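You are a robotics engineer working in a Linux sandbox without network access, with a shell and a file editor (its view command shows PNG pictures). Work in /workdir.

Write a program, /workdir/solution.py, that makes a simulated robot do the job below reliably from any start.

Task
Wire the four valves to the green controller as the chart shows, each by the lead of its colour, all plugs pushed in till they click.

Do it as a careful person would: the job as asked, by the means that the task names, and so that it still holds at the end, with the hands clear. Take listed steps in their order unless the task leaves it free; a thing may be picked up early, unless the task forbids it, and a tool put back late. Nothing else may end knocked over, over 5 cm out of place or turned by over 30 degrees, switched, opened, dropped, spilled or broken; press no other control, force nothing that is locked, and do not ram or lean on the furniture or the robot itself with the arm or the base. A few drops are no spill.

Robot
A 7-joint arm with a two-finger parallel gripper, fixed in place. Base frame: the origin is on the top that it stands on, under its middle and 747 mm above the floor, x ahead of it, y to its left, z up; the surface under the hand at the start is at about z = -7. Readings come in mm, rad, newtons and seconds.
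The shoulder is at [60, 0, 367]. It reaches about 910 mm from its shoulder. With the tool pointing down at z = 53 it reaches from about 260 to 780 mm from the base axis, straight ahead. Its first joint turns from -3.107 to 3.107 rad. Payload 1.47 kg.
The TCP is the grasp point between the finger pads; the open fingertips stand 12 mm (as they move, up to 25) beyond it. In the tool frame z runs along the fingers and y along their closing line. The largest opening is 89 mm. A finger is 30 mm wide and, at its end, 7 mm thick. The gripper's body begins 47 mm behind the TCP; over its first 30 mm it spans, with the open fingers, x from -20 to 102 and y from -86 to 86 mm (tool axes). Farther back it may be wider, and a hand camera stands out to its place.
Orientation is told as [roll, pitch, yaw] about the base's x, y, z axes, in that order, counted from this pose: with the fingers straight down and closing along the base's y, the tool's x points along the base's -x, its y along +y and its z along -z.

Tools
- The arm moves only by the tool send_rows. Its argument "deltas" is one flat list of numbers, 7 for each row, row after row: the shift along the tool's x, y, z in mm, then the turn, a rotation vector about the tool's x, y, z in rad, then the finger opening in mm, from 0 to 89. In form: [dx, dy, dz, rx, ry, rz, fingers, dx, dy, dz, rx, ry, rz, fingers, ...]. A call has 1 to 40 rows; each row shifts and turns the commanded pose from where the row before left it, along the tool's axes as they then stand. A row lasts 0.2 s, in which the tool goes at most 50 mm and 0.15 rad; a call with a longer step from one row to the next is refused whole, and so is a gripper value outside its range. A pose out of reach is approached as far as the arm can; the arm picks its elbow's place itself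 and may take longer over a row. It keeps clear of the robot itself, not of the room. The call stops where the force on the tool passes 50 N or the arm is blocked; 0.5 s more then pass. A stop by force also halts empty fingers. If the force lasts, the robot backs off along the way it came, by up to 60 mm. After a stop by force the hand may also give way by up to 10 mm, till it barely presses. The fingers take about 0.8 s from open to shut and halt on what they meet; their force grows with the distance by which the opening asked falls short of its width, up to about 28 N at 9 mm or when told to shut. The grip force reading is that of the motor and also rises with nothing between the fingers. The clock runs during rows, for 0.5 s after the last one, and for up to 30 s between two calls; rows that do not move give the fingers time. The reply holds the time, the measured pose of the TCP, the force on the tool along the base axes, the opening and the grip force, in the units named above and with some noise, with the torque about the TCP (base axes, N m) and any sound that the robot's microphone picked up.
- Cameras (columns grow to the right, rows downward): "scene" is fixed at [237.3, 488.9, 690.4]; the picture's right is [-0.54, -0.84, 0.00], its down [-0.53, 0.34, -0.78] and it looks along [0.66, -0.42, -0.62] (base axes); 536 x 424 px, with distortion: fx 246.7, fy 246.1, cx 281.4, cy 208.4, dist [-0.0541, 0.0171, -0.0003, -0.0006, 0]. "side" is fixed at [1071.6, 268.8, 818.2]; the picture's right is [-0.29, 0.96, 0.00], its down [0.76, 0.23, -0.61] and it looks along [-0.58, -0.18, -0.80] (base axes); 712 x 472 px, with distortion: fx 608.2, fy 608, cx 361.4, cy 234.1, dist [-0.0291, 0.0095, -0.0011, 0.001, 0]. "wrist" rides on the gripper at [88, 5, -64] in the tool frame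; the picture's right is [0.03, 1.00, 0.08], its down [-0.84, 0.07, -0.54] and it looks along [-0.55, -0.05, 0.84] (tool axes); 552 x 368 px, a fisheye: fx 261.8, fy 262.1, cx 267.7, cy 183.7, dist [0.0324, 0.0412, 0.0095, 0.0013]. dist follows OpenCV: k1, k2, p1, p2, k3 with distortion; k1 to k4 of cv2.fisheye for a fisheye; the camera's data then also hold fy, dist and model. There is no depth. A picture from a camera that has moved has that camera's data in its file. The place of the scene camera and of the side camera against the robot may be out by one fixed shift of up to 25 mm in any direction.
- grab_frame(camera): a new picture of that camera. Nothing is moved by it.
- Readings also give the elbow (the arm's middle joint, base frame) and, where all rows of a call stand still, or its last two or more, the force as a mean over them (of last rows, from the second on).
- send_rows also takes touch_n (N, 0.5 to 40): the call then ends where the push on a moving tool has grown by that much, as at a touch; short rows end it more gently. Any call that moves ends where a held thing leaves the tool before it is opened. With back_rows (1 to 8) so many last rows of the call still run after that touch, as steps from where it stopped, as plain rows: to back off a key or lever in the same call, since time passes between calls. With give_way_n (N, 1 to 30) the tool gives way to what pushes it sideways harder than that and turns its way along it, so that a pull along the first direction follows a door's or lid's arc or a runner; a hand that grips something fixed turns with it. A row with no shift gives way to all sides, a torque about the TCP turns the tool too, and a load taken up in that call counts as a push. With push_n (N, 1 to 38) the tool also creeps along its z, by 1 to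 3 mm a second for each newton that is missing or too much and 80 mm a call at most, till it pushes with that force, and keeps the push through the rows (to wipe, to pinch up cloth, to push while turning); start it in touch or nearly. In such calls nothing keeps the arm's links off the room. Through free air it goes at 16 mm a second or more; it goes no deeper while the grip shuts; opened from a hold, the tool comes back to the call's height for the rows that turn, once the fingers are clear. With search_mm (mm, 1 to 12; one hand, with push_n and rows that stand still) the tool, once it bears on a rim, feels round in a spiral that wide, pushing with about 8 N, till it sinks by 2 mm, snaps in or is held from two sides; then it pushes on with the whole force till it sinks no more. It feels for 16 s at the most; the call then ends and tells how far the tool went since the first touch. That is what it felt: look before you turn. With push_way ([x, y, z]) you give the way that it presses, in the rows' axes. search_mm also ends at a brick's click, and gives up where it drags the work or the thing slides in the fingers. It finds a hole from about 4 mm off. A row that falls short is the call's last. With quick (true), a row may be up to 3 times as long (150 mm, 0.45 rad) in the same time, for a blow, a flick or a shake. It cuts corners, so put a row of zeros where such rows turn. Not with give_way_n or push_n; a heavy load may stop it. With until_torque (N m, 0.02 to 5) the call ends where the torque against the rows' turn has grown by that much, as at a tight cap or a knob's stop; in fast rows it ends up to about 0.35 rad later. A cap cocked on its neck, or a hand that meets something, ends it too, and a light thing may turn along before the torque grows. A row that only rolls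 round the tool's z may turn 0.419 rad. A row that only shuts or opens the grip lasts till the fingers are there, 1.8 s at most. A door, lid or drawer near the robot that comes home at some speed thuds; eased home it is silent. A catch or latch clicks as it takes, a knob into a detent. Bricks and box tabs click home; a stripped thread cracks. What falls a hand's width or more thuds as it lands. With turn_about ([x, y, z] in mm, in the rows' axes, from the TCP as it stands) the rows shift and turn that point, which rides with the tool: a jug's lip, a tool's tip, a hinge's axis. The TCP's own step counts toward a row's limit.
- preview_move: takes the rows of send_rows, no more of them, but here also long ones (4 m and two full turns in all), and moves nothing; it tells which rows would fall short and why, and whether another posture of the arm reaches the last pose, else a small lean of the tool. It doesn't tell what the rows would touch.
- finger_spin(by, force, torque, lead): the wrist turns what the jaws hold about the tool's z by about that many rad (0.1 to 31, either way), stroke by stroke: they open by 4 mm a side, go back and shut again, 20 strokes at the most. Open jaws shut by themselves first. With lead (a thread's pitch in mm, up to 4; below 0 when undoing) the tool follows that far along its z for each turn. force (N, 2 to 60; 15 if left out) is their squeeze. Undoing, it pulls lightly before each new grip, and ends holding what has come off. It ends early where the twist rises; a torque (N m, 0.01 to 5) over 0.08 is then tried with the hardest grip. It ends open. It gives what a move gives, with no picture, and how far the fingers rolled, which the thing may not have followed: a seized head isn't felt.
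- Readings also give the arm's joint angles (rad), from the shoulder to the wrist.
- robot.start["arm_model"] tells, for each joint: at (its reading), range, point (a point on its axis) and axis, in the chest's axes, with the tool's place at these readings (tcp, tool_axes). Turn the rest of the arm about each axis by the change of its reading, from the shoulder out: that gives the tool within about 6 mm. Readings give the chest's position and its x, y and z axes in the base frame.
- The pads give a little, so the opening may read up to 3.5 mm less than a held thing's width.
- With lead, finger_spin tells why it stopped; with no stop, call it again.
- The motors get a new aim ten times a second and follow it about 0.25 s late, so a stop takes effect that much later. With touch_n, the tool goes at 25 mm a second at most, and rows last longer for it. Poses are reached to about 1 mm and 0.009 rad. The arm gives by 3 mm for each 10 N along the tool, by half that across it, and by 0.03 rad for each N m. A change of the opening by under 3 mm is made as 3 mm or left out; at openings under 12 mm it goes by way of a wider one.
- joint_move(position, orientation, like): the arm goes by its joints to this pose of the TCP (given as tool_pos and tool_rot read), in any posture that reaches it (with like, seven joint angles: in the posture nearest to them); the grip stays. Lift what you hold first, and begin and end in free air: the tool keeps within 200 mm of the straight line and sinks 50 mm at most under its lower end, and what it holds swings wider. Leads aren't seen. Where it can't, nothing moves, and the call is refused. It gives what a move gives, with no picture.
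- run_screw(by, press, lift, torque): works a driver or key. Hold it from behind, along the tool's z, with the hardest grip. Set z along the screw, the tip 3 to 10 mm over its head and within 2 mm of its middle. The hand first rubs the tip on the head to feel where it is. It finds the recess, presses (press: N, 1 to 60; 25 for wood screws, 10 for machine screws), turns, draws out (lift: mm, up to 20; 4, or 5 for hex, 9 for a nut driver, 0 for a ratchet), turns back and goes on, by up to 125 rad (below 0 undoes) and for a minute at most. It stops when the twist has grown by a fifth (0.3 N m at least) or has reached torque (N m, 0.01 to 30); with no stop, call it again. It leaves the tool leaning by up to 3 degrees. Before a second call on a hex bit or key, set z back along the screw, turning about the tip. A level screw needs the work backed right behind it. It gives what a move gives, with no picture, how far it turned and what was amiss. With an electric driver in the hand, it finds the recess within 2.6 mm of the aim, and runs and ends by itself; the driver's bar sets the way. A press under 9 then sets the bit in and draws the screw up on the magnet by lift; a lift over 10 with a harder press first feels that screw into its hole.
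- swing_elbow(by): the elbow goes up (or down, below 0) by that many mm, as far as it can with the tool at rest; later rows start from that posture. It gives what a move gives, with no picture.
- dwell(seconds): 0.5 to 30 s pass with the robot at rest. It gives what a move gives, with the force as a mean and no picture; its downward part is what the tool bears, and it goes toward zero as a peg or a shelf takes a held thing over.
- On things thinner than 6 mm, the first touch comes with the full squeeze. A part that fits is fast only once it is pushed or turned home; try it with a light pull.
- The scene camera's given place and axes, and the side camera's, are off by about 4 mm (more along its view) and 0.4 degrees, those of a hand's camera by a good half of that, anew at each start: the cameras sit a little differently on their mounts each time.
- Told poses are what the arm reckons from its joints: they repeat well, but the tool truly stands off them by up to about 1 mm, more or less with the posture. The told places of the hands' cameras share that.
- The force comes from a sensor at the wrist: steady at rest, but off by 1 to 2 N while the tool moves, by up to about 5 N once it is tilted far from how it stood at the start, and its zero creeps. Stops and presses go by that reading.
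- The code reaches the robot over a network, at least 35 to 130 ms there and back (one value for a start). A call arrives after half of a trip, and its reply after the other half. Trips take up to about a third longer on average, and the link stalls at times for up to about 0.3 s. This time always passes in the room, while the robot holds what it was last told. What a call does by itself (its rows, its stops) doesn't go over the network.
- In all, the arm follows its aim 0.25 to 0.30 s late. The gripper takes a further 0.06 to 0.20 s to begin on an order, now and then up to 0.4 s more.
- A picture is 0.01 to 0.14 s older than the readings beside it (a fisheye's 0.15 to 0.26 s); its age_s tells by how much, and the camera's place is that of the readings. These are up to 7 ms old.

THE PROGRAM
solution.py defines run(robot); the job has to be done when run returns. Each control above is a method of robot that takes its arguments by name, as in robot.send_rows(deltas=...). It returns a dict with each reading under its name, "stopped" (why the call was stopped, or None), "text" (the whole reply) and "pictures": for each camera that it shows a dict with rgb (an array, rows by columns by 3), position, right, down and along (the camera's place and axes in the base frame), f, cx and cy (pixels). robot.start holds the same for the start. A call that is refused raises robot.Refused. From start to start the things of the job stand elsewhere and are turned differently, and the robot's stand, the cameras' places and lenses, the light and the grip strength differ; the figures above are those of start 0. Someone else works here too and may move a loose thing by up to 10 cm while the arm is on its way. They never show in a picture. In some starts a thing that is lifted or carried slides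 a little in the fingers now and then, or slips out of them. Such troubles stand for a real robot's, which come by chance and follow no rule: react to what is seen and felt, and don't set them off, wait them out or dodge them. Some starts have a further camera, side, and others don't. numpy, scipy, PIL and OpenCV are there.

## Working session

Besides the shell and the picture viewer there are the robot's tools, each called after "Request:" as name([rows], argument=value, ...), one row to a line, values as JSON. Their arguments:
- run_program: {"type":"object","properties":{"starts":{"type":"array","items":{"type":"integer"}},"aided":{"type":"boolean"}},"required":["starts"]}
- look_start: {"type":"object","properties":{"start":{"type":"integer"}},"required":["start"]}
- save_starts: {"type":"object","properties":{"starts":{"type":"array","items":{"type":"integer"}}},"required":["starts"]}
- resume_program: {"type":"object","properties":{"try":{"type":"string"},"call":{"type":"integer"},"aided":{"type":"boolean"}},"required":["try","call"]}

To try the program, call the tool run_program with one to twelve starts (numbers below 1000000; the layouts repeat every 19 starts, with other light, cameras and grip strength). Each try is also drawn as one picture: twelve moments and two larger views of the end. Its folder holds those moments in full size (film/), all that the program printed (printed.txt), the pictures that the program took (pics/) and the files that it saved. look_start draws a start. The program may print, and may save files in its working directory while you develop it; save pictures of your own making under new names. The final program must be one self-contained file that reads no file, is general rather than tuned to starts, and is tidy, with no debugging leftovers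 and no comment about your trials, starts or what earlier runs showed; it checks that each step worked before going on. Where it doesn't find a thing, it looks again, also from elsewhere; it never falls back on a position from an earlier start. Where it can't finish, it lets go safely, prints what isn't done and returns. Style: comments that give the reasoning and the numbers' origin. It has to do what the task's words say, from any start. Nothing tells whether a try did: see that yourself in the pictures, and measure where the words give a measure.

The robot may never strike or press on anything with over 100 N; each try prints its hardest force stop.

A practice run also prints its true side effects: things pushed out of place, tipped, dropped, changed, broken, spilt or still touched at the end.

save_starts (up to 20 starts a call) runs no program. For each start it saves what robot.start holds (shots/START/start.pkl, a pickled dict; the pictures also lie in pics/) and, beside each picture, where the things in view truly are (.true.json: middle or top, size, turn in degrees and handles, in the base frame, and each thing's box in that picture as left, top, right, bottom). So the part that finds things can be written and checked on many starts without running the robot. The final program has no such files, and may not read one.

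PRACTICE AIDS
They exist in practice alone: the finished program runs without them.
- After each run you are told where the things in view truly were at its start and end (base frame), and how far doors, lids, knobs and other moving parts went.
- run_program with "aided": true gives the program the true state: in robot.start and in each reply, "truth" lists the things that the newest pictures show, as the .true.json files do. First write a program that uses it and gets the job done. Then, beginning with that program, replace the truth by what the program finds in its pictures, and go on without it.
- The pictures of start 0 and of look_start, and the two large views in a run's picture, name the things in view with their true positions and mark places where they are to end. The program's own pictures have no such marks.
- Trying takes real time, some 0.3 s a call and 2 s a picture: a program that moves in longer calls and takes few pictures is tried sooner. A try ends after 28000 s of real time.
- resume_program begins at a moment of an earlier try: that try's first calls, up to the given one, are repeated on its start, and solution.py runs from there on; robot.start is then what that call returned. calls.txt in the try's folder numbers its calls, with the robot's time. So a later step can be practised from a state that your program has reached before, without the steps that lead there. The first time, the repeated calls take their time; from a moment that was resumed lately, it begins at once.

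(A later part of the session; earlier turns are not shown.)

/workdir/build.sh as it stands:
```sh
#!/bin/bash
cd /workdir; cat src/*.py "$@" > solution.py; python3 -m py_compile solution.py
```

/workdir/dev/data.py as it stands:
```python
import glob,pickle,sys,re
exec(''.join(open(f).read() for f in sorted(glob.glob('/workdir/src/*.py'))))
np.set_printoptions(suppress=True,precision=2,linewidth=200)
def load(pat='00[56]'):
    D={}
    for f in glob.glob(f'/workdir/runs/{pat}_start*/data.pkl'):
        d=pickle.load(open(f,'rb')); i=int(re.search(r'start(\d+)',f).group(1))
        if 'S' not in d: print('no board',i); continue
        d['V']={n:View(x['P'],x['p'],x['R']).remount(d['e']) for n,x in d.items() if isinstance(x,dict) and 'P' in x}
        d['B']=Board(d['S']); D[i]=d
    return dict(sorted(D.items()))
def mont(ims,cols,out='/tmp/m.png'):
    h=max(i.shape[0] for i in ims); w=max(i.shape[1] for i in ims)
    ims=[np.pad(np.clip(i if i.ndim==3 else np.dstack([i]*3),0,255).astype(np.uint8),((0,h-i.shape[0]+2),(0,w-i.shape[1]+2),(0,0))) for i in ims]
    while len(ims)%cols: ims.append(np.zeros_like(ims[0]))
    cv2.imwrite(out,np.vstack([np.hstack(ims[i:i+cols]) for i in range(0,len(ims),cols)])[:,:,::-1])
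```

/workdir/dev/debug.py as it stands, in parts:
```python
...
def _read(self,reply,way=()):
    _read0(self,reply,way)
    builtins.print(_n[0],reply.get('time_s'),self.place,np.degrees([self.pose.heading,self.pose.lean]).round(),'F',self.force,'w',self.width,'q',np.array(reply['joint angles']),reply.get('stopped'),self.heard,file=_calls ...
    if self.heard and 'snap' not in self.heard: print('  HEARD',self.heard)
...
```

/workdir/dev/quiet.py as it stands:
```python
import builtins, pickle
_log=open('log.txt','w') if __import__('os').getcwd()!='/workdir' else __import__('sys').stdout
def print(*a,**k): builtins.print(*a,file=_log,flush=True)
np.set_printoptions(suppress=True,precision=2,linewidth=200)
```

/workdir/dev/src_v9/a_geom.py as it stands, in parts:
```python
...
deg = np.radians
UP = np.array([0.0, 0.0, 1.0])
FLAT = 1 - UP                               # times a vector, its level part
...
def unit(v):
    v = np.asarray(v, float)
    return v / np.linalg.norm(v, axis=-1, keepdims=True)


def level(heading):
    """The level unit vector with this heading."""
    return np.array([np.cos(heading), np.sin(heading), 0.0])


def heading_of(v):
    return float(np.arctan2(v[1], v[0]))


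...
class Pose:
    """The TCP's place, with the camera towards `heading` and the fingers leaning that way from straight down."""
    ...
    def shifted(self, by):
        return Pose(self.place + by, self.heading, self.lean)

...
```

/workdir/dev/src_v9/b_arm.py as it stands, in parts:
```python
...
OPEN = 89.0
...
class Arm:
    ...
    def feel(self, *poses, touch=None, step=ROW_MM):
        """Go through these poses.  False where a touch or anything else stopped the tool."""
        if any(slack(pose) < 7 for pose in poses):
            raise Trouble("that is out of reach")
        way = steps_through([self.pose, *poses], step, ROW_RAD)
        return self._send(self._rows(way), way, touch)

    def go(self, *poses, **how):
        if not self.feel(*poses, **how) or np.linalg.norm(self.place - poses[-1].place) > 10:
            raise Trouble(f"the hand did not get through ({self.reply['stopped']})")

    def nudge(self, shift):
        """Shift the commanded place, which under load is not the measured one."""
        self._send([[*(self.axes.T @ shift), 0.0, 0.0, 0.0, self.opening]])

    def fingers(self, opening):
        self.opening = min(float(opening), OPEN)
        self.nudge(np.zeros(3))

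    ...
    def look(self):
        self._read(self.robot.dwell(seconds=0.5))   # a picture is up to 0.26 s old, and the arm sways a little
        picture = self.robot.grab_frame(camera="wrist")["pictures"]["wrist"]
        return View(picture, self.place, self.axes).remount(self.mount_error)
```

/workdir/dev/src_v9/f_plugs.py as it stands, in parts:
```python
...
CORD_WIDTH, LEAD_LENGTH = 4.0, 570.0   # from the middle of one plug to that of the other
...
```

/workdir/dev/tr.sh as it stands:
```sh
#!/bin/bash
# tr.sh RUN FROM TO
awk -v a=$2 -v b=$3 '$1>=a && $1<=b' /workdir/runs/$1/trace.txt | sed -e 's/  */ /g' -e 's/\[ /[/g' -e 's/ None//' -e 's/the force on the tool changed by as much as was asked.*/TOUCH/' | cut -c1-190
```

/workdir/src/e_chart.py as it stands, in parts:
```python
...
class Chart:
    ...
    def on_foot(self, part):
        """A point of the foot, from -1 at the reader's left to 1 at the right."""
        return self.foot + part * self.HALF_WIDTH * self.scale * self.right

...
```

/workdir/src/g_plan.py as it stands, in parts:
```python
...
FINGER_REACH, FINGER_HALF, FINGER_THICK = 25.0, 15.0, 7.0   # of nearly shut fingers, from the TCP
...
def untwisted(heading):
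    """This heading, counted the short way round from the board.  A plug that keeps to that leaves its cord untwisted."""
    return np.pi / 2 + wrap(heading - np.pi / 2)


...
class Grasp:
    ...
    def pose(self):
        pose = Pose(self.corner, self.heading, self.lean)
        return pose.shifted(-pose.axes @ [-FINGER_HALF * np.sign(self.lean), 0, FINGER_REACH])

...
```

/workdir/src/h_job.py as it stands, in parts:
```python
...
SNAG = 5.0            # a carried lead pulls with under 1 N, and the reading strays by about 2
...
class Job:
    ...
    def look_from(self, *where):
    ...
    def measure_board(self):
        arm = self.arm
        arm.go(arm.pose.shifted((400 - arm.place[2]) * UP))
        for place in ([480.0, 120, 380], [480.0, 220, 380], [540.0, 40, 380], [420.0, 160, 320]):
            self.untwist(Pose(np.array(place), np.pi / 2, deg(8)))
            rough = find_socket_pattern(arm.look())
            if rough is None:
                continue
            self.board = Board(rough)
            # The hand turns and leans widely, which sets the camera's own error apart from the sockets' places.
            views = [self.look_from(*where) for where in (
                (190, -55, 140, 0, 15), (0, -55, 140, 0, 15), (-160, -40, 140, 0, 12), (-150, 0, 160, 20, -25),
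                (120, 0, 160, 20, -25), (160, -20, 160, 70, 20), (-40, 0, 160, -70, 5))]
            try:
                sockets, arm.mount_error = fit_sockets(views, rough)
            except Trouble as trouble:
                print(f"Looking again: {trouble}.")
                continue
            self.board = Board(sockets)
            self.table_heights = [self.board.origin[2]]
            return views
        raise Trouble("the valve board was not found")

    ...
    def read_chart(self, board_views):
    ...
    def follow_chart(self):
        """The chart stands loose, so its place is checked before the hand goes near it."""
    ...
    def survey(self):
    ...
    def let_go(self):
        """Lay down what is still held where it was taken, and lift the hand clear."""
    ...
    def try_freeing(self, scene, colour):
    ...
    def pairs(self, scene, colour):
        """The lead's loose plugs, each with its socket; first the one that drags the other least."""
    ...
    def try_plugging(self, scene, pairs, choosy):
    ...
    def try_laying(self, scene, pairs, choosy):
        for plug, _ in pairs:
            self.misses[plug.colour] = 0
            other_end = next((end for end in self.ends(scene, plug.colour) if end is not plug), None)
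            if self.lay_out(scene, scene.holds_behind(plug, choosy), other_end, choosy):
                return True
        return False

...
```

View /tmp/m.png

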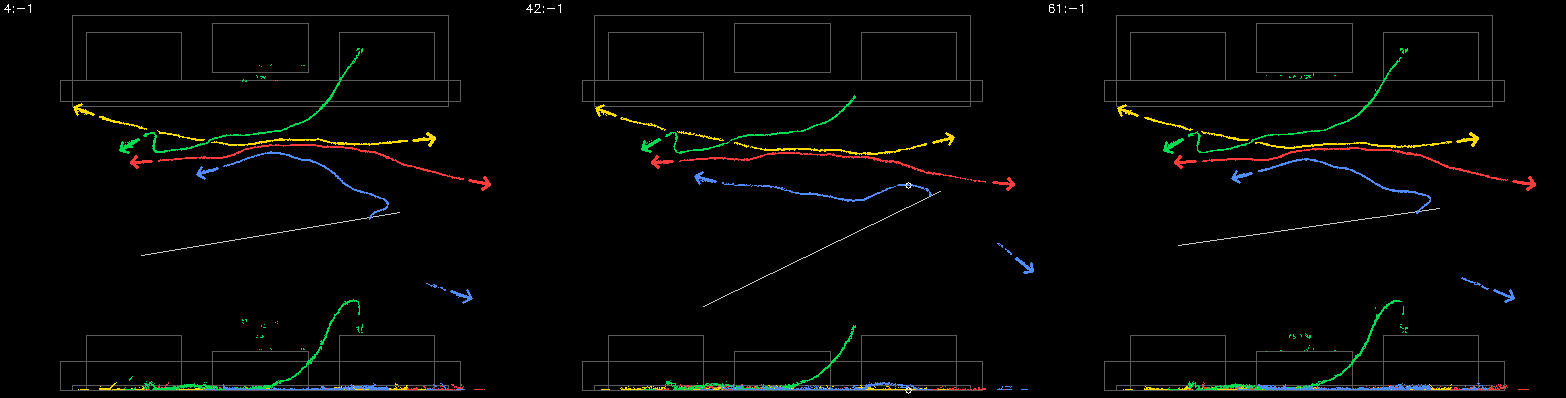

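```bash
cd /workdir && f(){ dev/tr.sh $1 $2 $3 | sed 's/ q \[[^]]*\]//; s/^[0-9]* [0-9.]* //; s/stopped.*/STOP/' | tr '\n' ';'; echo; }; f 037_start4 119 122; f 037_start42 125 134; f 037_start61 120 125;  f 035_start4 18 24; cat > dev/t_free2.py <<'E'

def _ease(self, side):
    arm, chart = self.arm, self.chart
    span, skew = 48.0, deg(SKEW)
    heading = untwisted(heading_of(chart.front)) + side * skew
    outward = level(heading + side * np.pi / 2)
    edge = chart.on_foot(side) - side * (span - 8) * np.cos(skew) * chart.right - 11 * chart.front
    astride = Pose(edge * FLAT + FINGER_HALF * level(heading) + span / 2 * outward + (arm.place[2] - 0.5) * UP, heading, 0.0)
    self.way_back = []
    arm.fingers(4 * CORD_WIDTH)
    arm.go(astride.shifted(28 * chart.front+UP), touch=2 * SNAG)
    arm.fingers(span)
    arm.go(astride, step=2)
    W=[]
    while arm.opening>0:
        arm.fingers(max(arm.opening-4,0)); W.append(arm.width)
    arm.look(); W.append('|')
    for k in range(30):
        if arm.width<CORD_WIDTH: break
        arm._read(arm.robot.dwell(seconds=5)); W.append(arm.width)
        if k==6: arm.look()
    arm.look(); W.append('|')
    for rock in deg([-7, 7] * 6):
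        arm.feel(replace(arm.pose, heading=heading + rock)); W.append(arm.width)
    arm.look()
    print('W',*W)
    root = arm.place - FINGER_HALF * level(arm.pose.heading)
    arm.feel(*(Pose(root + FINGER_HALF * level(turned), turned, 0.0) for turned in heading - side * deg(range(10, 100, 5))))
    arm.look()
SKEW=18
Job.ease_out_of_fold=_ease
def _do(self):
    self.wiring=self.read_chart(self.measure_board()); self.chart_at_first=self.chart
    scene=self.survey(); p=[p for p in self.pairs(scene,'green') if p[1]==6]
    self.try_plugging(scene,p,False) or self.try_laying(scene,p,False)
    scene=self.survey(); self.caught['blue']=-1
    try: self.try_freeing(scene,'blue')
    except Trouble as t: print('Looking again',t); self.let_go()
    self.arm.opening=OPEN; self.look_from(170,-260,130,0,15)
Job.do=_do
E
./build.sh dev/quiet.py dev/debug.py dev/t_free2.py
```

```text
[648.1 -149.4 20.5] [73. 0.] F [-0.28 -0.11 -0.14] w 47.6 ;[648.8 -149.8 21. ] [74. 0.] F [0.56 0.09 0.42] w 19.7 ;[648.7 -149.5 21.5] [67. 0.] F [0.58 0.04 0.95] w 3.2 ;[628.1 -160.9 21.2] [169. -0.] F [-1.61 1.05 3.39] w 3.2 ;
[649.8 -151. 19.2] [73. -0.] F [-0.22 0.01 -0.05] w 47.7 ;[650.4 -150.2 20.7] [73. 0.] F [0.75 0.01 1.41] w 21.7 ;[649.7 -151.6 20.5] [67. -0.] F [1.32 -0.9 2.31] w 18.0 ;[649.4 -150.9 20.3] [79. -0.] F [-1.69 0.34 4.15] w 16.1 ;[650.6 -151. 20.3] [68. -0.] F [1.35 -0.46 2.43] w 10.8 ;[649. -150.4 20. ] [79. -0.] F [-1.89 0.65 4.3 ] w 9.3 ;[651. -151. 19.9] [68. -0.] F [0.96 -0.34 2.52] w 6.5 ;[649.2 -150.7 19.7] [79. -0.] F [-1.31 0.7 2.83] w 5.3 ;[649.9 -150.7 19.6] [67. -0.] F [0.52 -0.33 0.09] w 3.7 ;[630.3 -162.5 19.9] [168. 0.] F [-0.46 -0.6 0.78] w 3.1 ;
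[647.2 -150. 18.6] [74. 0.] F [0.12 0.05 0.03] w 47.6 ;[647.3 -150.1 20. ] [73. 0.] F [0.86 0.65 0.65] w 22.8 ;[647.6 -150.3 20. ] [68. -0.] F [1.4 0.05 2.38] w 18.9 STOP;[646.9 -150. 19.9] [80. -1.] F [-0.93 0.11 1.29] w 13.3 ;[647.4 -150.3 20.1] [68. -0.] F [0.44 -0.06 0.23] w 3.2 ;[627.5 -162. 20. ] [168. -0.] F [-1.03 0.37 1.81] w 3.2 ;
[645. -143.1 18.1] [71. 0.] F [1.13 -0.44 -0.24] w 6.7 ;[645.2 -144.2 18.2] [85. -0.] F [-0.51 -1.19 0.03] w 5.2 ;[645.6 -143.4 17.9] [71. 0.] F [0.97 -0.35 -0.35] w 3.2 ;[645. -143. 18.3] [85. -0.] F [0.13 -0.8 -0.31] w 3.2 ;[645.1 -143. 18.4] [85. -0.] F [0.14 -0.86 -0.36] w 3.2 ;
```

Request:
run_program(starts=[4,42,61], aided=true)

```text
start 4: the program ran to its end; ended at 292 s after 167 calls; force stops 0; side effects: none; picture: runs/038_start4/film.png
truly, at the start (base frame, mm): red lead middle [577.0, -72.0, -5.0]; red plug middle [852.0, -107.0, 0.0], turned -93.0 degrees; red plug middle [302.0, -46.0, 0.0], turned 14.0 degrees; blue lead middle [601.0, -129.0, -3.0]; blue plug middle [872.0, -146.0, 0.0], turned -83.0 degrees; blue plug middle [330.0, -87.0, 0.0], turned 98.0 degrees; yellow lead middle [482.0, -28.0, -5.0]; yellow plug middle [754.0, -32.0, 0.0], turned -75.0 degrees; yellow plug middle [215.0, 38.0, 0.0], turned -110.0 degrees; green lead middle [400.0, -16.0, -3.0]; green plug middle [624.0, -115.0, 0.0], turned 131.0 degrees; green plug middle [173.0, 23.0, 1.0], turned 133.0 degrees; wiring chart middle [461.0, -275.0, 126.0], turned -171.0 degrees
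truly, at the end (base frame, mm): red lead middle [578.0, -65.0, -5.0]; red plug middle [851.0, -107.0, 0.0], turned -97.0 degrees; red plug middle [302.0, -46.0, 0.0], turned 90.0 degrees; blue lead middle [618.0, -124.0, -2.0]; blue plug middle [879.0, -193.0, 0.0], turned -92.0 degrees; blue plug middle [351.0, -77.0, 0.0], turned 94.0 degrees; yellow lead middle [482.0, -27.0, -5.0]; yellow plug middle [754.0, -32.0, 0.0], turned -77.0 degrees; yellow plug middle [215.0, 38.0, 0.0], turned 69.0 degrees; green lead middle [503.0, 15.0, 39.0]; green plug middle [661.0, 113.0, 89.0], turned -72.0 degrees; green plug middle [284.0, -17.0, 1.0], turned 173.0 degrees; wiring chart middle [519.0, -292.0, 126.0], turned -158.0 degrees

start 42: the program ran to its end; ended at 367 s after 182 calls; force stops 0; side effects: none; picture: runs/038_start42/film.png
truly, at the start (base frame, mm): red lead middle [577.0, -72.0, -5.0]; red plug middle [852.0, -107.0, 0.0], turned -93.0 degrees; red plug middle [302.0, -46.0, 0.0], turned 14.0 degrees; blue lead middle [601.0, -129.0, -3.0]; blue plug middle [872.0, -146.0, 0.0], turned -83.0 degrees; blue plug middle [330.0, -87.0, 0.0], turned 98.0 degrees; yellow lead middle [482.0, -28.0, -5.0]; yellow plug middle [754.0, -32.0, 0.0], turned -75.0 degrees; yellow plug middle [215.0, 38.0, 0.0], turned -110.0 degrees; green lead middle [400.0, -16.0, -3.0]; green plug middle [624.0, -115.0, 0.0], turned 131.0 degrees; green plug middle [173.0, 23.0, 1.0], turned 133.0 degrees; wiring chart middle [461.0, -275.0, 126.0], turned -171.0 degrees
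truly, at the end (base frame, mm): red lead middle [578.0, -65.0, -5.0]; red plug middle [851.0, -107.0, 0.0], turned -97.0 degrees; red plug middle [302.0, -46.0, 0.0], turned 90.0 degrees; blue lead middle [624.0, -120.0, -2.0]; blue plug middle [893.0, -172.0, 0.0], turned -90.0 degrees; blue plug middle [352.0, -76.0, 0.0], turned 91.0 degrees; yellow lead middle [482.0, -27.0, -5.0]; yellow plug middle [754.0, -32.0, 0.0], turned -77.0 degrees; yellow plug middle [215.0, 38.0, 0.0], turned -111.0 degrees; green lead middle [501.0, 13.0, 41.0]; green plug middle [661.0, 113.0, 89.0], turned -73.0 degrees; green plug middle [281.0, -15.0, 1.0], turned -169.0 degrees; wiring chart middle [532.0, -288.0, 126.0], turned -158.0 degrees

start 61: the program ran to its end; ended at 300 s after 172 calls; force stops 0; side effects: none; picture: runs/038_start61/film.png
truly, at the start (base frame, mm): red lead middle [577.0, -72.0, -5.0]; red plug middle [852.0, -107.0, 0.0], turned -93.0 degrees; red plug middle [302.0, -46.0, 0.0], turned 14.0 degrees; blue lead middle [601.0, -129.0, -3.0]; blue plug middle [872.0, -146.0, 0.0], turned -83.0 degrees; blue plug middle [330.0, -87.0, 0.0], turned 98.0 degrees; yellow lead middle [482.0, -28.0, -5.0]; yellow plug middle [754.0, -32.0, 0.0], turned -75.0 degrees; yellow plug middle [215.0, 38.0, 0.0], turned -110.0 degrees; green lead middle [400.0, -16.0, -3.0]; green plug middle [624.0, -115.0, 0.0], turned 131.0 degrees; green plug middle [173.0, 23.0, 1.0], turned 133.0 degrees
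truly, at the end (base frame, mm): red lead middle [577.0, -64.0, -5.0]; red plug middle [850.0, -107.0, 0.0], turned 83.0 degrees; red plug middle [302.0, -46.0, 0.0], turned -92.0 degrees; blue lead middle [621.0, -116.0, -1.0]; blue plug middle [879.0, -177.0, 0.0], turned 101.0 degrees; blue plug middle [360.0, -75.0, 0.0], turned -75.0 degrees; yellow lead middle [482.0, -26.0, -5.0]; yellow plug middle [754.0, -32.0, 0.0], turned -77.0 degrees; yellow plug middle [215.0, 38.0, 0.0], turned 70.0 degrees; green lead middle [504.0, 16.0, 40.0]; green plug middle [661.0, 114.0, 89.0], turned -73.0 degrees; green plug middle [286.0, -16.0, 1.0], turned 180.0 degrees; wiring chart middle [518.0, -292.0, 126.0], turned -158.0 degrees
```

```bash
cd /workdir && grep -h -E '^W|Looking' runs/038*/log.txt; cd dev; python3 off.py 4 0.65 038_start4:-3,-2,-1,0 038_start42:-3,-2,-1,0 038_start61:-3,-2,-1,0
```

```text
W 43.5 39.7 35.7 31.9 28.4 24.9 21.5 18.0 16.5 14.5 13.9 13.6 | 10.7 9.6 8.1 5.2 3.5 | 3.2 3.2 3.2 3.2 3.2 3.2 3.2 3.2 3.2 3.2 3.2 3.2
W 44.0 40.0 36.0 31.9 28.5 24.8 22.0 22.0 20.8 20.8 20.5 20.5 | 19.2 18.3 17.7 16.7 16.4 15.2 14.3 12.7 12.1 11.2 10.5 9.6 8.7 8.1 6.8 5.3 3.7 | 3.1 3.1 3.1 3.1 3.1 3.1 3.1 3.1 3.1 3.1 3.1 3.1
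W 43.6 39.6 35.6 32.0 28.3 24.8 22.4 21.2 20.8 20.0 19.2 18.9 | 16.4 13.7 10.8 8.8 7.2 5.2 4.4 3.6 | 3.2 3.2 3.2 3.2 3.2 3.2 3.2 3.2 3.2 3.2 3.2 3.2
```

View /tmp/m.png

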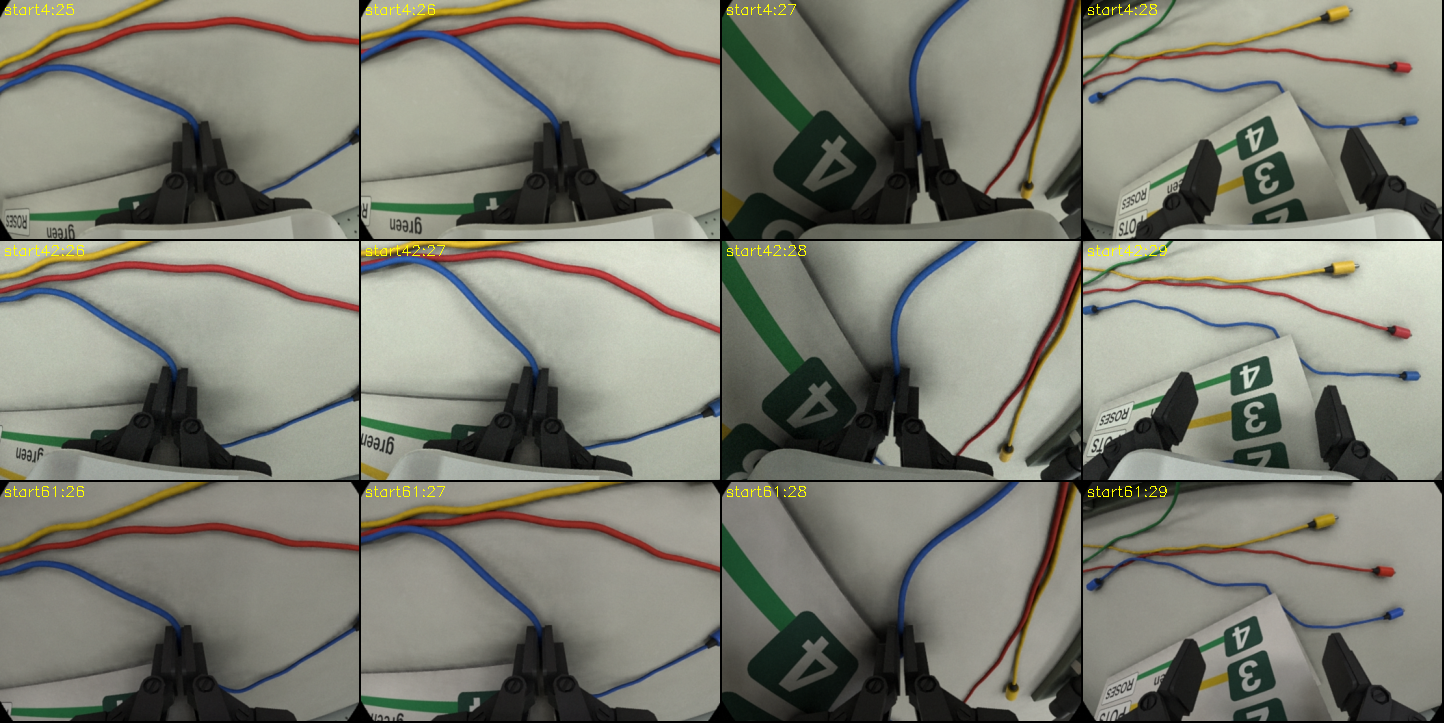

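```bash
cd /workdir && python3 - <<'E'
s=open('dev/t_free2.py').read()
i=s.index("    for k in range(30):"); j=s.index("SKEW=18")
s=s[:i]+'''    for k in range(40):
        if arm.width<9: break
        arm._read(arm.robot.dwell(seconds=5)); W.append(arm.width)
    W.append('|'); p=arm.pose
    for rock in deg([-7, 7] * 6):
        arm.feel(replace(p, heading=heading + rock)); W.append(arm.width)
    arm.look()
    print('W',*W)
    root = arm.place - (FINGER_HALF+4) * level(arm.pose.heading); h=heading-side*deg(18)
    for k in range(6):
        arm.feel(*(Pose(root + (FINGER_HALF+4) * level(h+r) + (k*10+n)*.55*side*chart.right, h+r, 0.0) for n,r in enumerate(deg([-14,14]*5))))
        if k in (2,5): arm.look()
'''+s[j:]
open('dev/t_free3.py','w').write(s)
E
./build.sh dev/quiet.py dev/debug.py dev/t_free3.py
```

```text
(no output)
```

Request:
run_program(starts=[4,42], aided=true)

```text
start 4: the program ran to its end; ended at 329 s after 174 calls; force stops 0; side effects: none; picture: runs/039_start4/film.png
truly, at the start (base frame, mm): red lead middle [577.0, -72.0, -5.0]; red plug middle [852.0, -107.0, 0.0], turned -93.0 degrees; red plug middle [302.0, -46.0, 0.0], turned 14.0 degrees; blue lead middle [601.0, -129.0, -3.0]; blue plug middle [872.0, -146.0, 0.0], turned -83.0 degrees; blue plug middle [330.0, -87.0, 0.0], turned 98.0 degrees; yellow lead middle [482.0, -28.0, -5.0]; yellow plug middle [754.0, -32.0, 0.0], turned -75.0 degrees; yellow plug middle [215.0, 38.0, 0.0], turned -110.0 degrees; green lead middle [400.0, -16.0, -3.0]; green plug middle [624.0, -115.0, 0.0], turned 131.0 degrees; green plug middle [173.0, 23.0, 1.0], turned 133.0 degrees; wiring chart middle [461.0, -275.0, 126.0], turned -171.0 degrees
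truly, at the end (base frame, mm): red lead middle [577.0, -63.0, -5.0]; red plug middle [850.0, -107.0, 0.0], turned 82.0 degrees; red plug middle [301.0, -46.0, 0.0], turned 90.0 degrees; blue lead middle [664.0, -94.0, -2.0]; blue plug middle [913.0, -182.0, 0.0], turned -92.0 degrees; blue plug middle [421.0, -65.0, 0.0], turned 121.0 degrees; yellow lead middle [482.0, -26.0, -5.0]; yellow plug middle [755.0, -32.0, 0.0], turned -77.0 degrees; yellow plug middle [215.0, 38.0, 0.0], turned 70.0 degrees; green lead middle [504.0, 14.0, 39.0]; green plug middle [661.0, 113.0, 89.0], turned -73.0 degrees; green plug middle [285.0, -17.0, 1.0], turned -176.0 degrees; wiring chart middle [532.0, -236.0, 126.0], turned -171.0 degrees

start 42: the program ran to its end; ended at 390 s after 186 calls; force stops 0; side effects: none; picture: runs/039_start42/film.png
truly, at the start (base frame, mm): red lead middle [577.0, -72.0, -5.0]; red plug middle [852.0, -107.0, 0.0], turned -93.0 degrees; red plug middle [302.0, -46.0, 0.0], turned 14.0 degrees; blue lead middle [601.0, -129.0, -3.0]; blue plug middle [872.0, -146.0, 0.0], turned -83.0 degrees; blue plug middle [330.0, -87.0, 0.0], turned 98.0 degrees; yellow lead middle [482.0, -28.0, -5.0]; yellow plug middle [754.0, -32.0, 0.0], turned -75.0 degrees; yellow plug middle [215.0, 38.0, 0.0], turned -110.0 degrees; green lead middle [400.0, -16.0, -3.0]; green plug middle [624.0, -115.0, 0.0], turned 131.0 degrees; green plug middle [173.0, 23.0, 1.0], turned 133.0 degrees; wiring chart middle [461.0, -275.0, 126.0], turned -171.0 degrees
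truly, at the end (base frame, mm): red lead middle [577.0, -64.0, -5.0]; red plug middle [850.0, -107.0, 0.0], turned -98.0 degrees; red plug middle [301.0, -46.0, 0.0], turned 89.0 degrees; blue lead middle [645.0, -104.0, 0.0]; blue plug middle [847.0, -184.0, 0.0], turned 112.0 degrees; blue plug middle [421.0, -65.0, 0.0], turned -74.0 degrees; yellow lead middle [482.0, -26.0, -5.0]; yellow plug middle [755.0, -32.0, 0.0], turned -77.0 degrees; yellow plug middle [215.0, 38.0, 0.0], turned 71.0 degrees; green lead middle [503.0, 15.0, 39.0]; green plug middle [661.0, 113.0, 89.0], turned -74.0 degrees; green plug middle [284.0, -16.0, 1.0], turned 171.0 degrees; wiring chart middle [528.0, -255.0, 126.0], turned -175.0 degrees
```

```bash
cd /workdir && cat > dev/t_anchor.py <<'E'

def _do(self):
    self.wiring = self.read_chart(self.measure_board())
    self.chart_at_first = self.chart
    scene=self.survey()
    pairs=self.pairs(scene,'blue')
    self.try_plugging(scene,[(p[0],7) for p in pairs if p[1]==4],False)
    self.follow_chart()
    arm,ch,side=self.arm,self.chart,-1
    corner=ch.on_foot(side); way=unit((corner-20*side*ch.right-self.board.sockets[7])*FLAT)
    heading=heading_of(self.chart_at_first.front)+side*deg(35)
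    print('free: way',np.degrees(heading_of(-way)),corner)
    start=Pose(corner-25*way+(FINGER_REACH+10)*UP,heading,0.)
    arm.opening=30.
    arm.go(start.shifted(170*UP-10*way)); arm.go(start,touch=5)
    rest=arm.force; arm.look(); gone=0; W=[]
    for k in range(200):
        F=-(arm.force-rest)@way
        if F<17:
            arm.nudge((3 if F<8 else 1.5)*way)
        else:
            arm._read(arm.robot.dwell(seconds=20)); W.append((round(F),round((arm.place-start.place)@way)))
            if len(W)%5==1: arm.look()
        if (arm.place-start.place)@way>210 or len(W)>20 or (W and F<4): break
    print('W',W,(arm.place-start.place)@way)
    arm.look()
    arm.feel(arm.pose.shifted(-40*way)); arm.feel(arm.pose.shifted(120*UP)); arm.opening=OPEN; self.look_from(170,-260,130,0,15)
Job.do=_do
E
./build.sh dev/quiet.py dev/debug.py dev/t_anchor.py
```

```text
(no output)
```

Request:
run_program(starts=[4], aided=true)

```text
start 4: the program ran to its end; ended at 274 s after 189 calls; force stops 0; side effects: none; picture: runs/040_start4/film.png
truly, at the start (base frame, mm): red lead middle [577.0, -72.0, -5.0]; red plug middle [852.0, -107.0, 0.0], turned -93.0 degrees; red plug middle [302.0, -46.0, 0.0], turned 14.0 degrees; blue lead middle [601.0, -129.0, -3.0]; blue plug middle [872.0, -146.0, 0.0], turned -83.0 degrees; blue plug middle [330.0, -87.0, 0.0], turned 98.0 degrees; yellow lead middle [482.0, -28.0, -5.0]; yellow plug middle [754.0, -32.0, 0.0], turned -75.0 degrees; yellow plug middle [215.0, 38.0, 0.0], turned -110.0 degrees; green lead middle [400.0, -16.0, -3.0]; green plug middle [624.0, -115.0, 0.0], turned 131.0 degrees; green plug middle [173.0, 23.0, 1.0], turned 133.0 degrees; wiring chart middle [461.0, -275.0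, 126.0], turned -171.0 degrees
truly, at the end (base frame, mm): red lead middle [582.0, -37.0, -5.0]; red plug middle [837.0, -102.0, 0.0], turned -121.0 degrees; red plug middle [309.0, -46.0, 0.0], turned 92.0 degrees; blue lead middle [685.0, -58.0, 29.0]; blue plug middle [818.0, -174.0, 0.0], turned -95.0 degrees; blue plug middle [751.0, 109.0, 89.0], turned 102.0 degrees; yellow lead middle [484.0, -7.0, -5.0]; yellow plug middle [757.0, -29.0, 0.0], turned -106.0 degrees; yellow plug middle [215.0, 38.0, 0.0], turned -112.0 degrees; green lead middle [393.0, 2.0, -3.0]; green plug middle [651.0, -25.0, 0.0], turned -125.0 degrees; green plug middle [171.0, 24.0, 1.0], turned 134.0 degrees; wiring chart middle [400.0, -316.0, 126.0], turned -173.0 degrees
```

```bash
cd /workdir && grep -h -E '^W|Looking|free: [wc]|Stopp|Error' runs/039*/log.txt runs/040*/log.txt | cut -c1-330; cd dev; python3 off.py 4 0.65 039_start4:-1,0 039_start42:-1,0 040_start4:-4,-3,-1,0
```

```text
W 43.5 39.7 35.7 31.9 28.4 24.9 22.9 20.9 18.3 18.3 18.0 18.0 | 14.5 13.3 8.7 | 6.7 5.5 3.5 3.5 3.2 3.2 3.2 3.2 3.2 3.2 3.2 3.2
W 43.7 39.7 36.0 31.9 28.5 24.5 20.8 20.5 19.5 19.2 19.2 18.9 | 18.0 17.7 16.4 15.5 14.3 13.6 12.7 12.4 11.5 11.2 10.5 8.4 | 7.1 6.8 3.7 3.1 3.1 3.1 3.1 3.1 3.1 3.1 3.1 3.1
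free: chart [38. 82.  0.] 106
free: way 60.1219943609398 [686.48 -31.06  -7.1 ]
W [] 212.8899630418726
```

View /tmp/m.png

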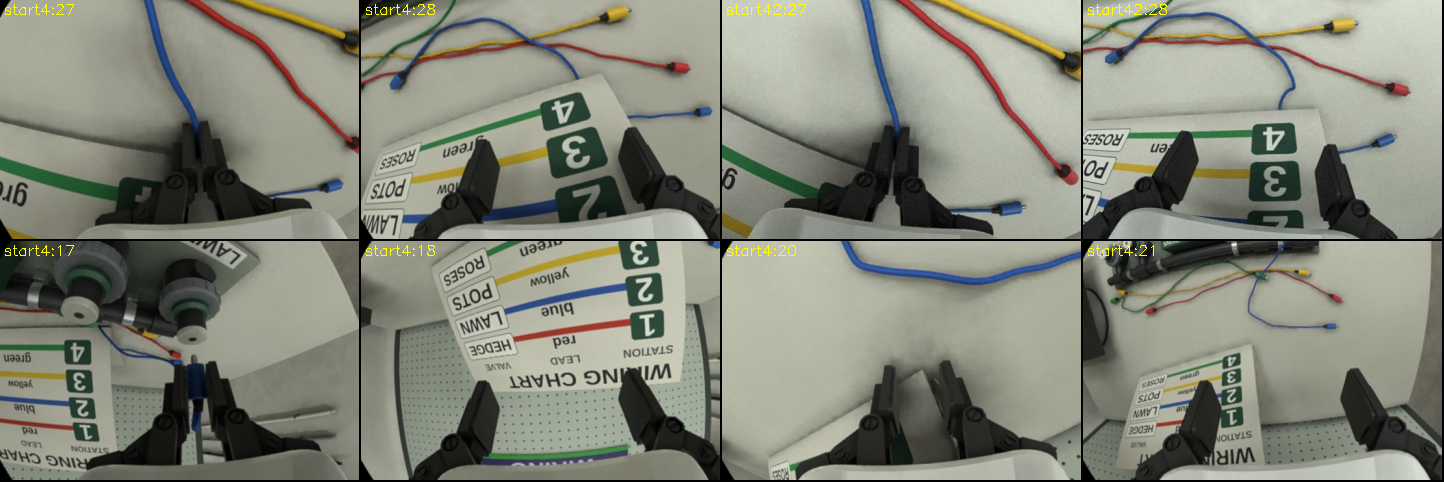

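```bash
cd /workdir && wc -l src/*.py && cat dev/t_anchor.py && cat dev/debug.py && cat build.sh
```

```text
  170 src/a_geom.py
   99 src/b_arm.py
  116 src/c_board.py
   28 src/d_colour.py
  126 src/e_chart.py
  158 src/f_plugs.py
  282 src/g_plan.py
  590 src/h_job.py
 1569 total

def _do(self):
    self.wiring = self.read_chart(self.measure_board())
    self.chart_at_first = self.chart
    scene=self.survey()
    pairs=self.pairs(scene,'blue')
    self.try_plugging(scene,[(p[0],7) for p in pairs if p[1]==4],False)
    self.follow_chart()
    arm,ch,side=self.arm,self.chart,-1
    corner=ch.on_foot(side); way=unit((corner-20*side*ch.right-self.board.sockets[7])*FLAT)
    heading=heading_of(self.chart_at_first.front)+side*deg(35)
    print('free: way',np.degrees(heading_of(-way)),corner)
    start=Pose(corner-25*way+(FINGER_REACH+10)*UP,heading,0.)
    arm.opening=30.
    arm.go(start.shifted(170*UP-10*way)); arm.go(start,touch=5)
    rest=arm.force; arm.look(); gone=0; W=[]
    for k in range(200):
        F=-(arm.force-rest)@way
        if F<17:
            arm.nudge((3 if F<8 else 1.5)*way)
        else:
            arm._read(arm.robot.dwell(seconds=20)); W.append((round(F),round((arm.place-start.place)@way)))
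            if len(W)%5==1: arm.look()
        if (arm.place-start.place)@way>210 or len(W)>20 or (W and F<4): break
    print('W',W,(arm.place-start.place)@way)
    arm.look()
    arm.feel(arm.pose.shifted(-40*way)); arm.feel(arm.pose.shifted(120*UP)); arm.opening=OPEN; self.look_from(170,-260,130,0,15)
Job.do=_do

_n=[0]; _calls=open('trace.txt','w')
_read0=Arm._read
def _read(self,reply,way=()):
    _read0(self,reply,way)
    builtins.print(_n[0],reply.get('time_s'),self.place,np.degrees([self.pose.heading,self.pose.lean]).round(),'F',self.force,'w',self.width,'q',np.array(reply['joint angles']),reply.get('stopped'),self.heard,file=_calls,flush=True)
    if self.heard and 'snap' not in self.heard: print('  HEARD',self.heard)
Arm._read=_read
class _R:
    def __init__(s,r): s.r=r; s.start=r.start; s.Refused=r.Refused; s.last=None
    def __getattr__(s,k):
        def f(**a):
            _n[0]+=1; o=getattr(s.r,k)(**a)
            if k=='grab_frame': s.last=o
            if k=='preview_move': builtins.print(_n[0],'preview',o['text'][:200],file=_calls,flush=True)
            return o
        return f
_look0=Arm.look; _k=[0]
def _look(self):
    v=_look0(self); o=self.robot.last; _k[0]+=1; v.k=_k[0]
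    P=dict(o['pictures']['wrist']); P['rgb']=np.asarray(P['rgb'],np.uint8)
    pickle.dump(dict(P=P,R=self.axes,p=self.place,e=self.mount_error,truth=o.get('truth'),call=_n[0]),open(f'v{_k[0]:03d}.pkl','wb'))
    s=''
    for t in o.get('truth') or []:
        l=(np.array(t['centre'])-self.place)@self.axes if 'centre' in t else None
        if t['name'].endswith('plug') and np.linalg.norm(l)<55: s+=f" true {t['name']} {l.round(1)} tilt {t.get('tilt')}"
    if self.opening<80 or _k[0]>9: print(f'    [v{_k[0]} call {_n[0]}]'+s)
    return v
Arm.look=_look
_sv=Job.survey
def _survey(self,*a):
    pickle.dump(dict(S=self.board.sockets,e=self.arm.mount_error,chart=self.chart.__dict__,wiring=self.wiring),open('job.pkl','wb'))
    print('SURVEY call',_n[0],'t',self.arm.reply['time_s'],sorted(self.clicked)); sc=_sv(self,*a)
    print('  loose',{c[0]:[(*p.middle.round().astype(int).tolist(),round(np.degrees(heading_of(p.way)))) for p in P] for c,P in sc.loose.items()})
    return sc
Job.survey=_survey
def _wrap(cls,name,pre=None,post=None):
    f=getattr(cls,name)
    def g(self,*a,**k):
        if pre: pre(self,*a,**k)
        r=f(self,*a,**k)
        if post: post(self,r,*a,**k)
        return r
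    setattr(cls,name,g)
_g=lambda g:f'{g.corner.round()} {np.degrees([g.heading,g.lean]).round()} {g.opening:.0f} {g.side}'
_wrap(Job,'plug_in',lambda s,sc,p,g,i:print('plug in',p.colour,i,p.middle.round(),_g(g)))
_wrap(Job,'lay_out',lambda s,sc,h,o,ch:print('lay?',h[0].plug.colour if h else None,len(h),ch),lambda s,r,*a:r and print('laid out',s.tried[a[1][0].plug.colour][-1].round()))
_wrap(Job,'approach',lambda s,g:print('  approach',_g(g)))
_wrap(Job,'close_on',None,lambda s,r,sc,g:print('  closed',_g(g),round(s.arm.place[2]-.8-g.pose.place[2],1),s.arm.width))
_wrap(Job,'push_chart',None,lambda s,r,p,b:print('free: push',p,round(b),r))
_wrap(Job,'try_freeing',lambda s,sc,c:print('free: try',c,'call',_n[0]),lambda s,r,*a:print('free: tried',r))
_wrap(Job,'ease_out_of_fold',lambda s,*a:print('free: ease call',_n[0]),lambda s,r,*a:print('free: eased call',_n[0],s.arm.width))
_chp=cord_hides_pin
def cord_hides_pin(*a):
    r=_chp(*a)
    if r: print('free: HOOKED')
    return r
_wrap(Job,'as_seen',None,lambda s,r,h,v:print('  in hand',r.middle-h.middle,s.arm.width,'centre',r.middle+4.5*s.board.scale*r.way))
_wrap(Job,'press_by_shoulder',lambda s,*a:print('  shoulder'))
_wrap(Job,'press_again',lambda s,i:print('press again',i))
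_wrap(Job,'plugs_seen',None,lambda s,r:print('FILLED',np.array([r[i] for i in range(8)])))
_wrap(Job,'pin_is_caught',None,lambda s,r:print('free: caught',r,'call',_n[0]))
_wrap(Job,'follow_chart',lambda s:setattr(s,'_c',s.chart),lambda s,r:np.linalg.norm(s.chart.foot-s._c.foot)>4 and print('free: chart',(s.chart.foot-s._c.foot).round(),round(np.degrees(heading_of(s.chart.front)))))
_pr=[None]
_wrap(Job,'press',lambda s,goal,gripped:_pr.__setitem__(0,(goal,s.arm.force)),lambda s,r,*a,**k:(_pr.__setitem__(0,None),print('  ->',r)))
_wrap(Arm,'nudge',None,lambda s,r,sh:_pr[0] and sh[2]<0 and print('   push',s.place-_pr[0][0],s.force-_pr[0][1],s.width,s.heard))
_run0=run
def run(robot):
    try: _run0(_R(robot))
    except Exception:
        import traceback; print(traceback.format_exc())
#!/bin/bash
cd /workdir; cat src/*.py "$@" > solution.py; python3 -m py_compile solution.py
```

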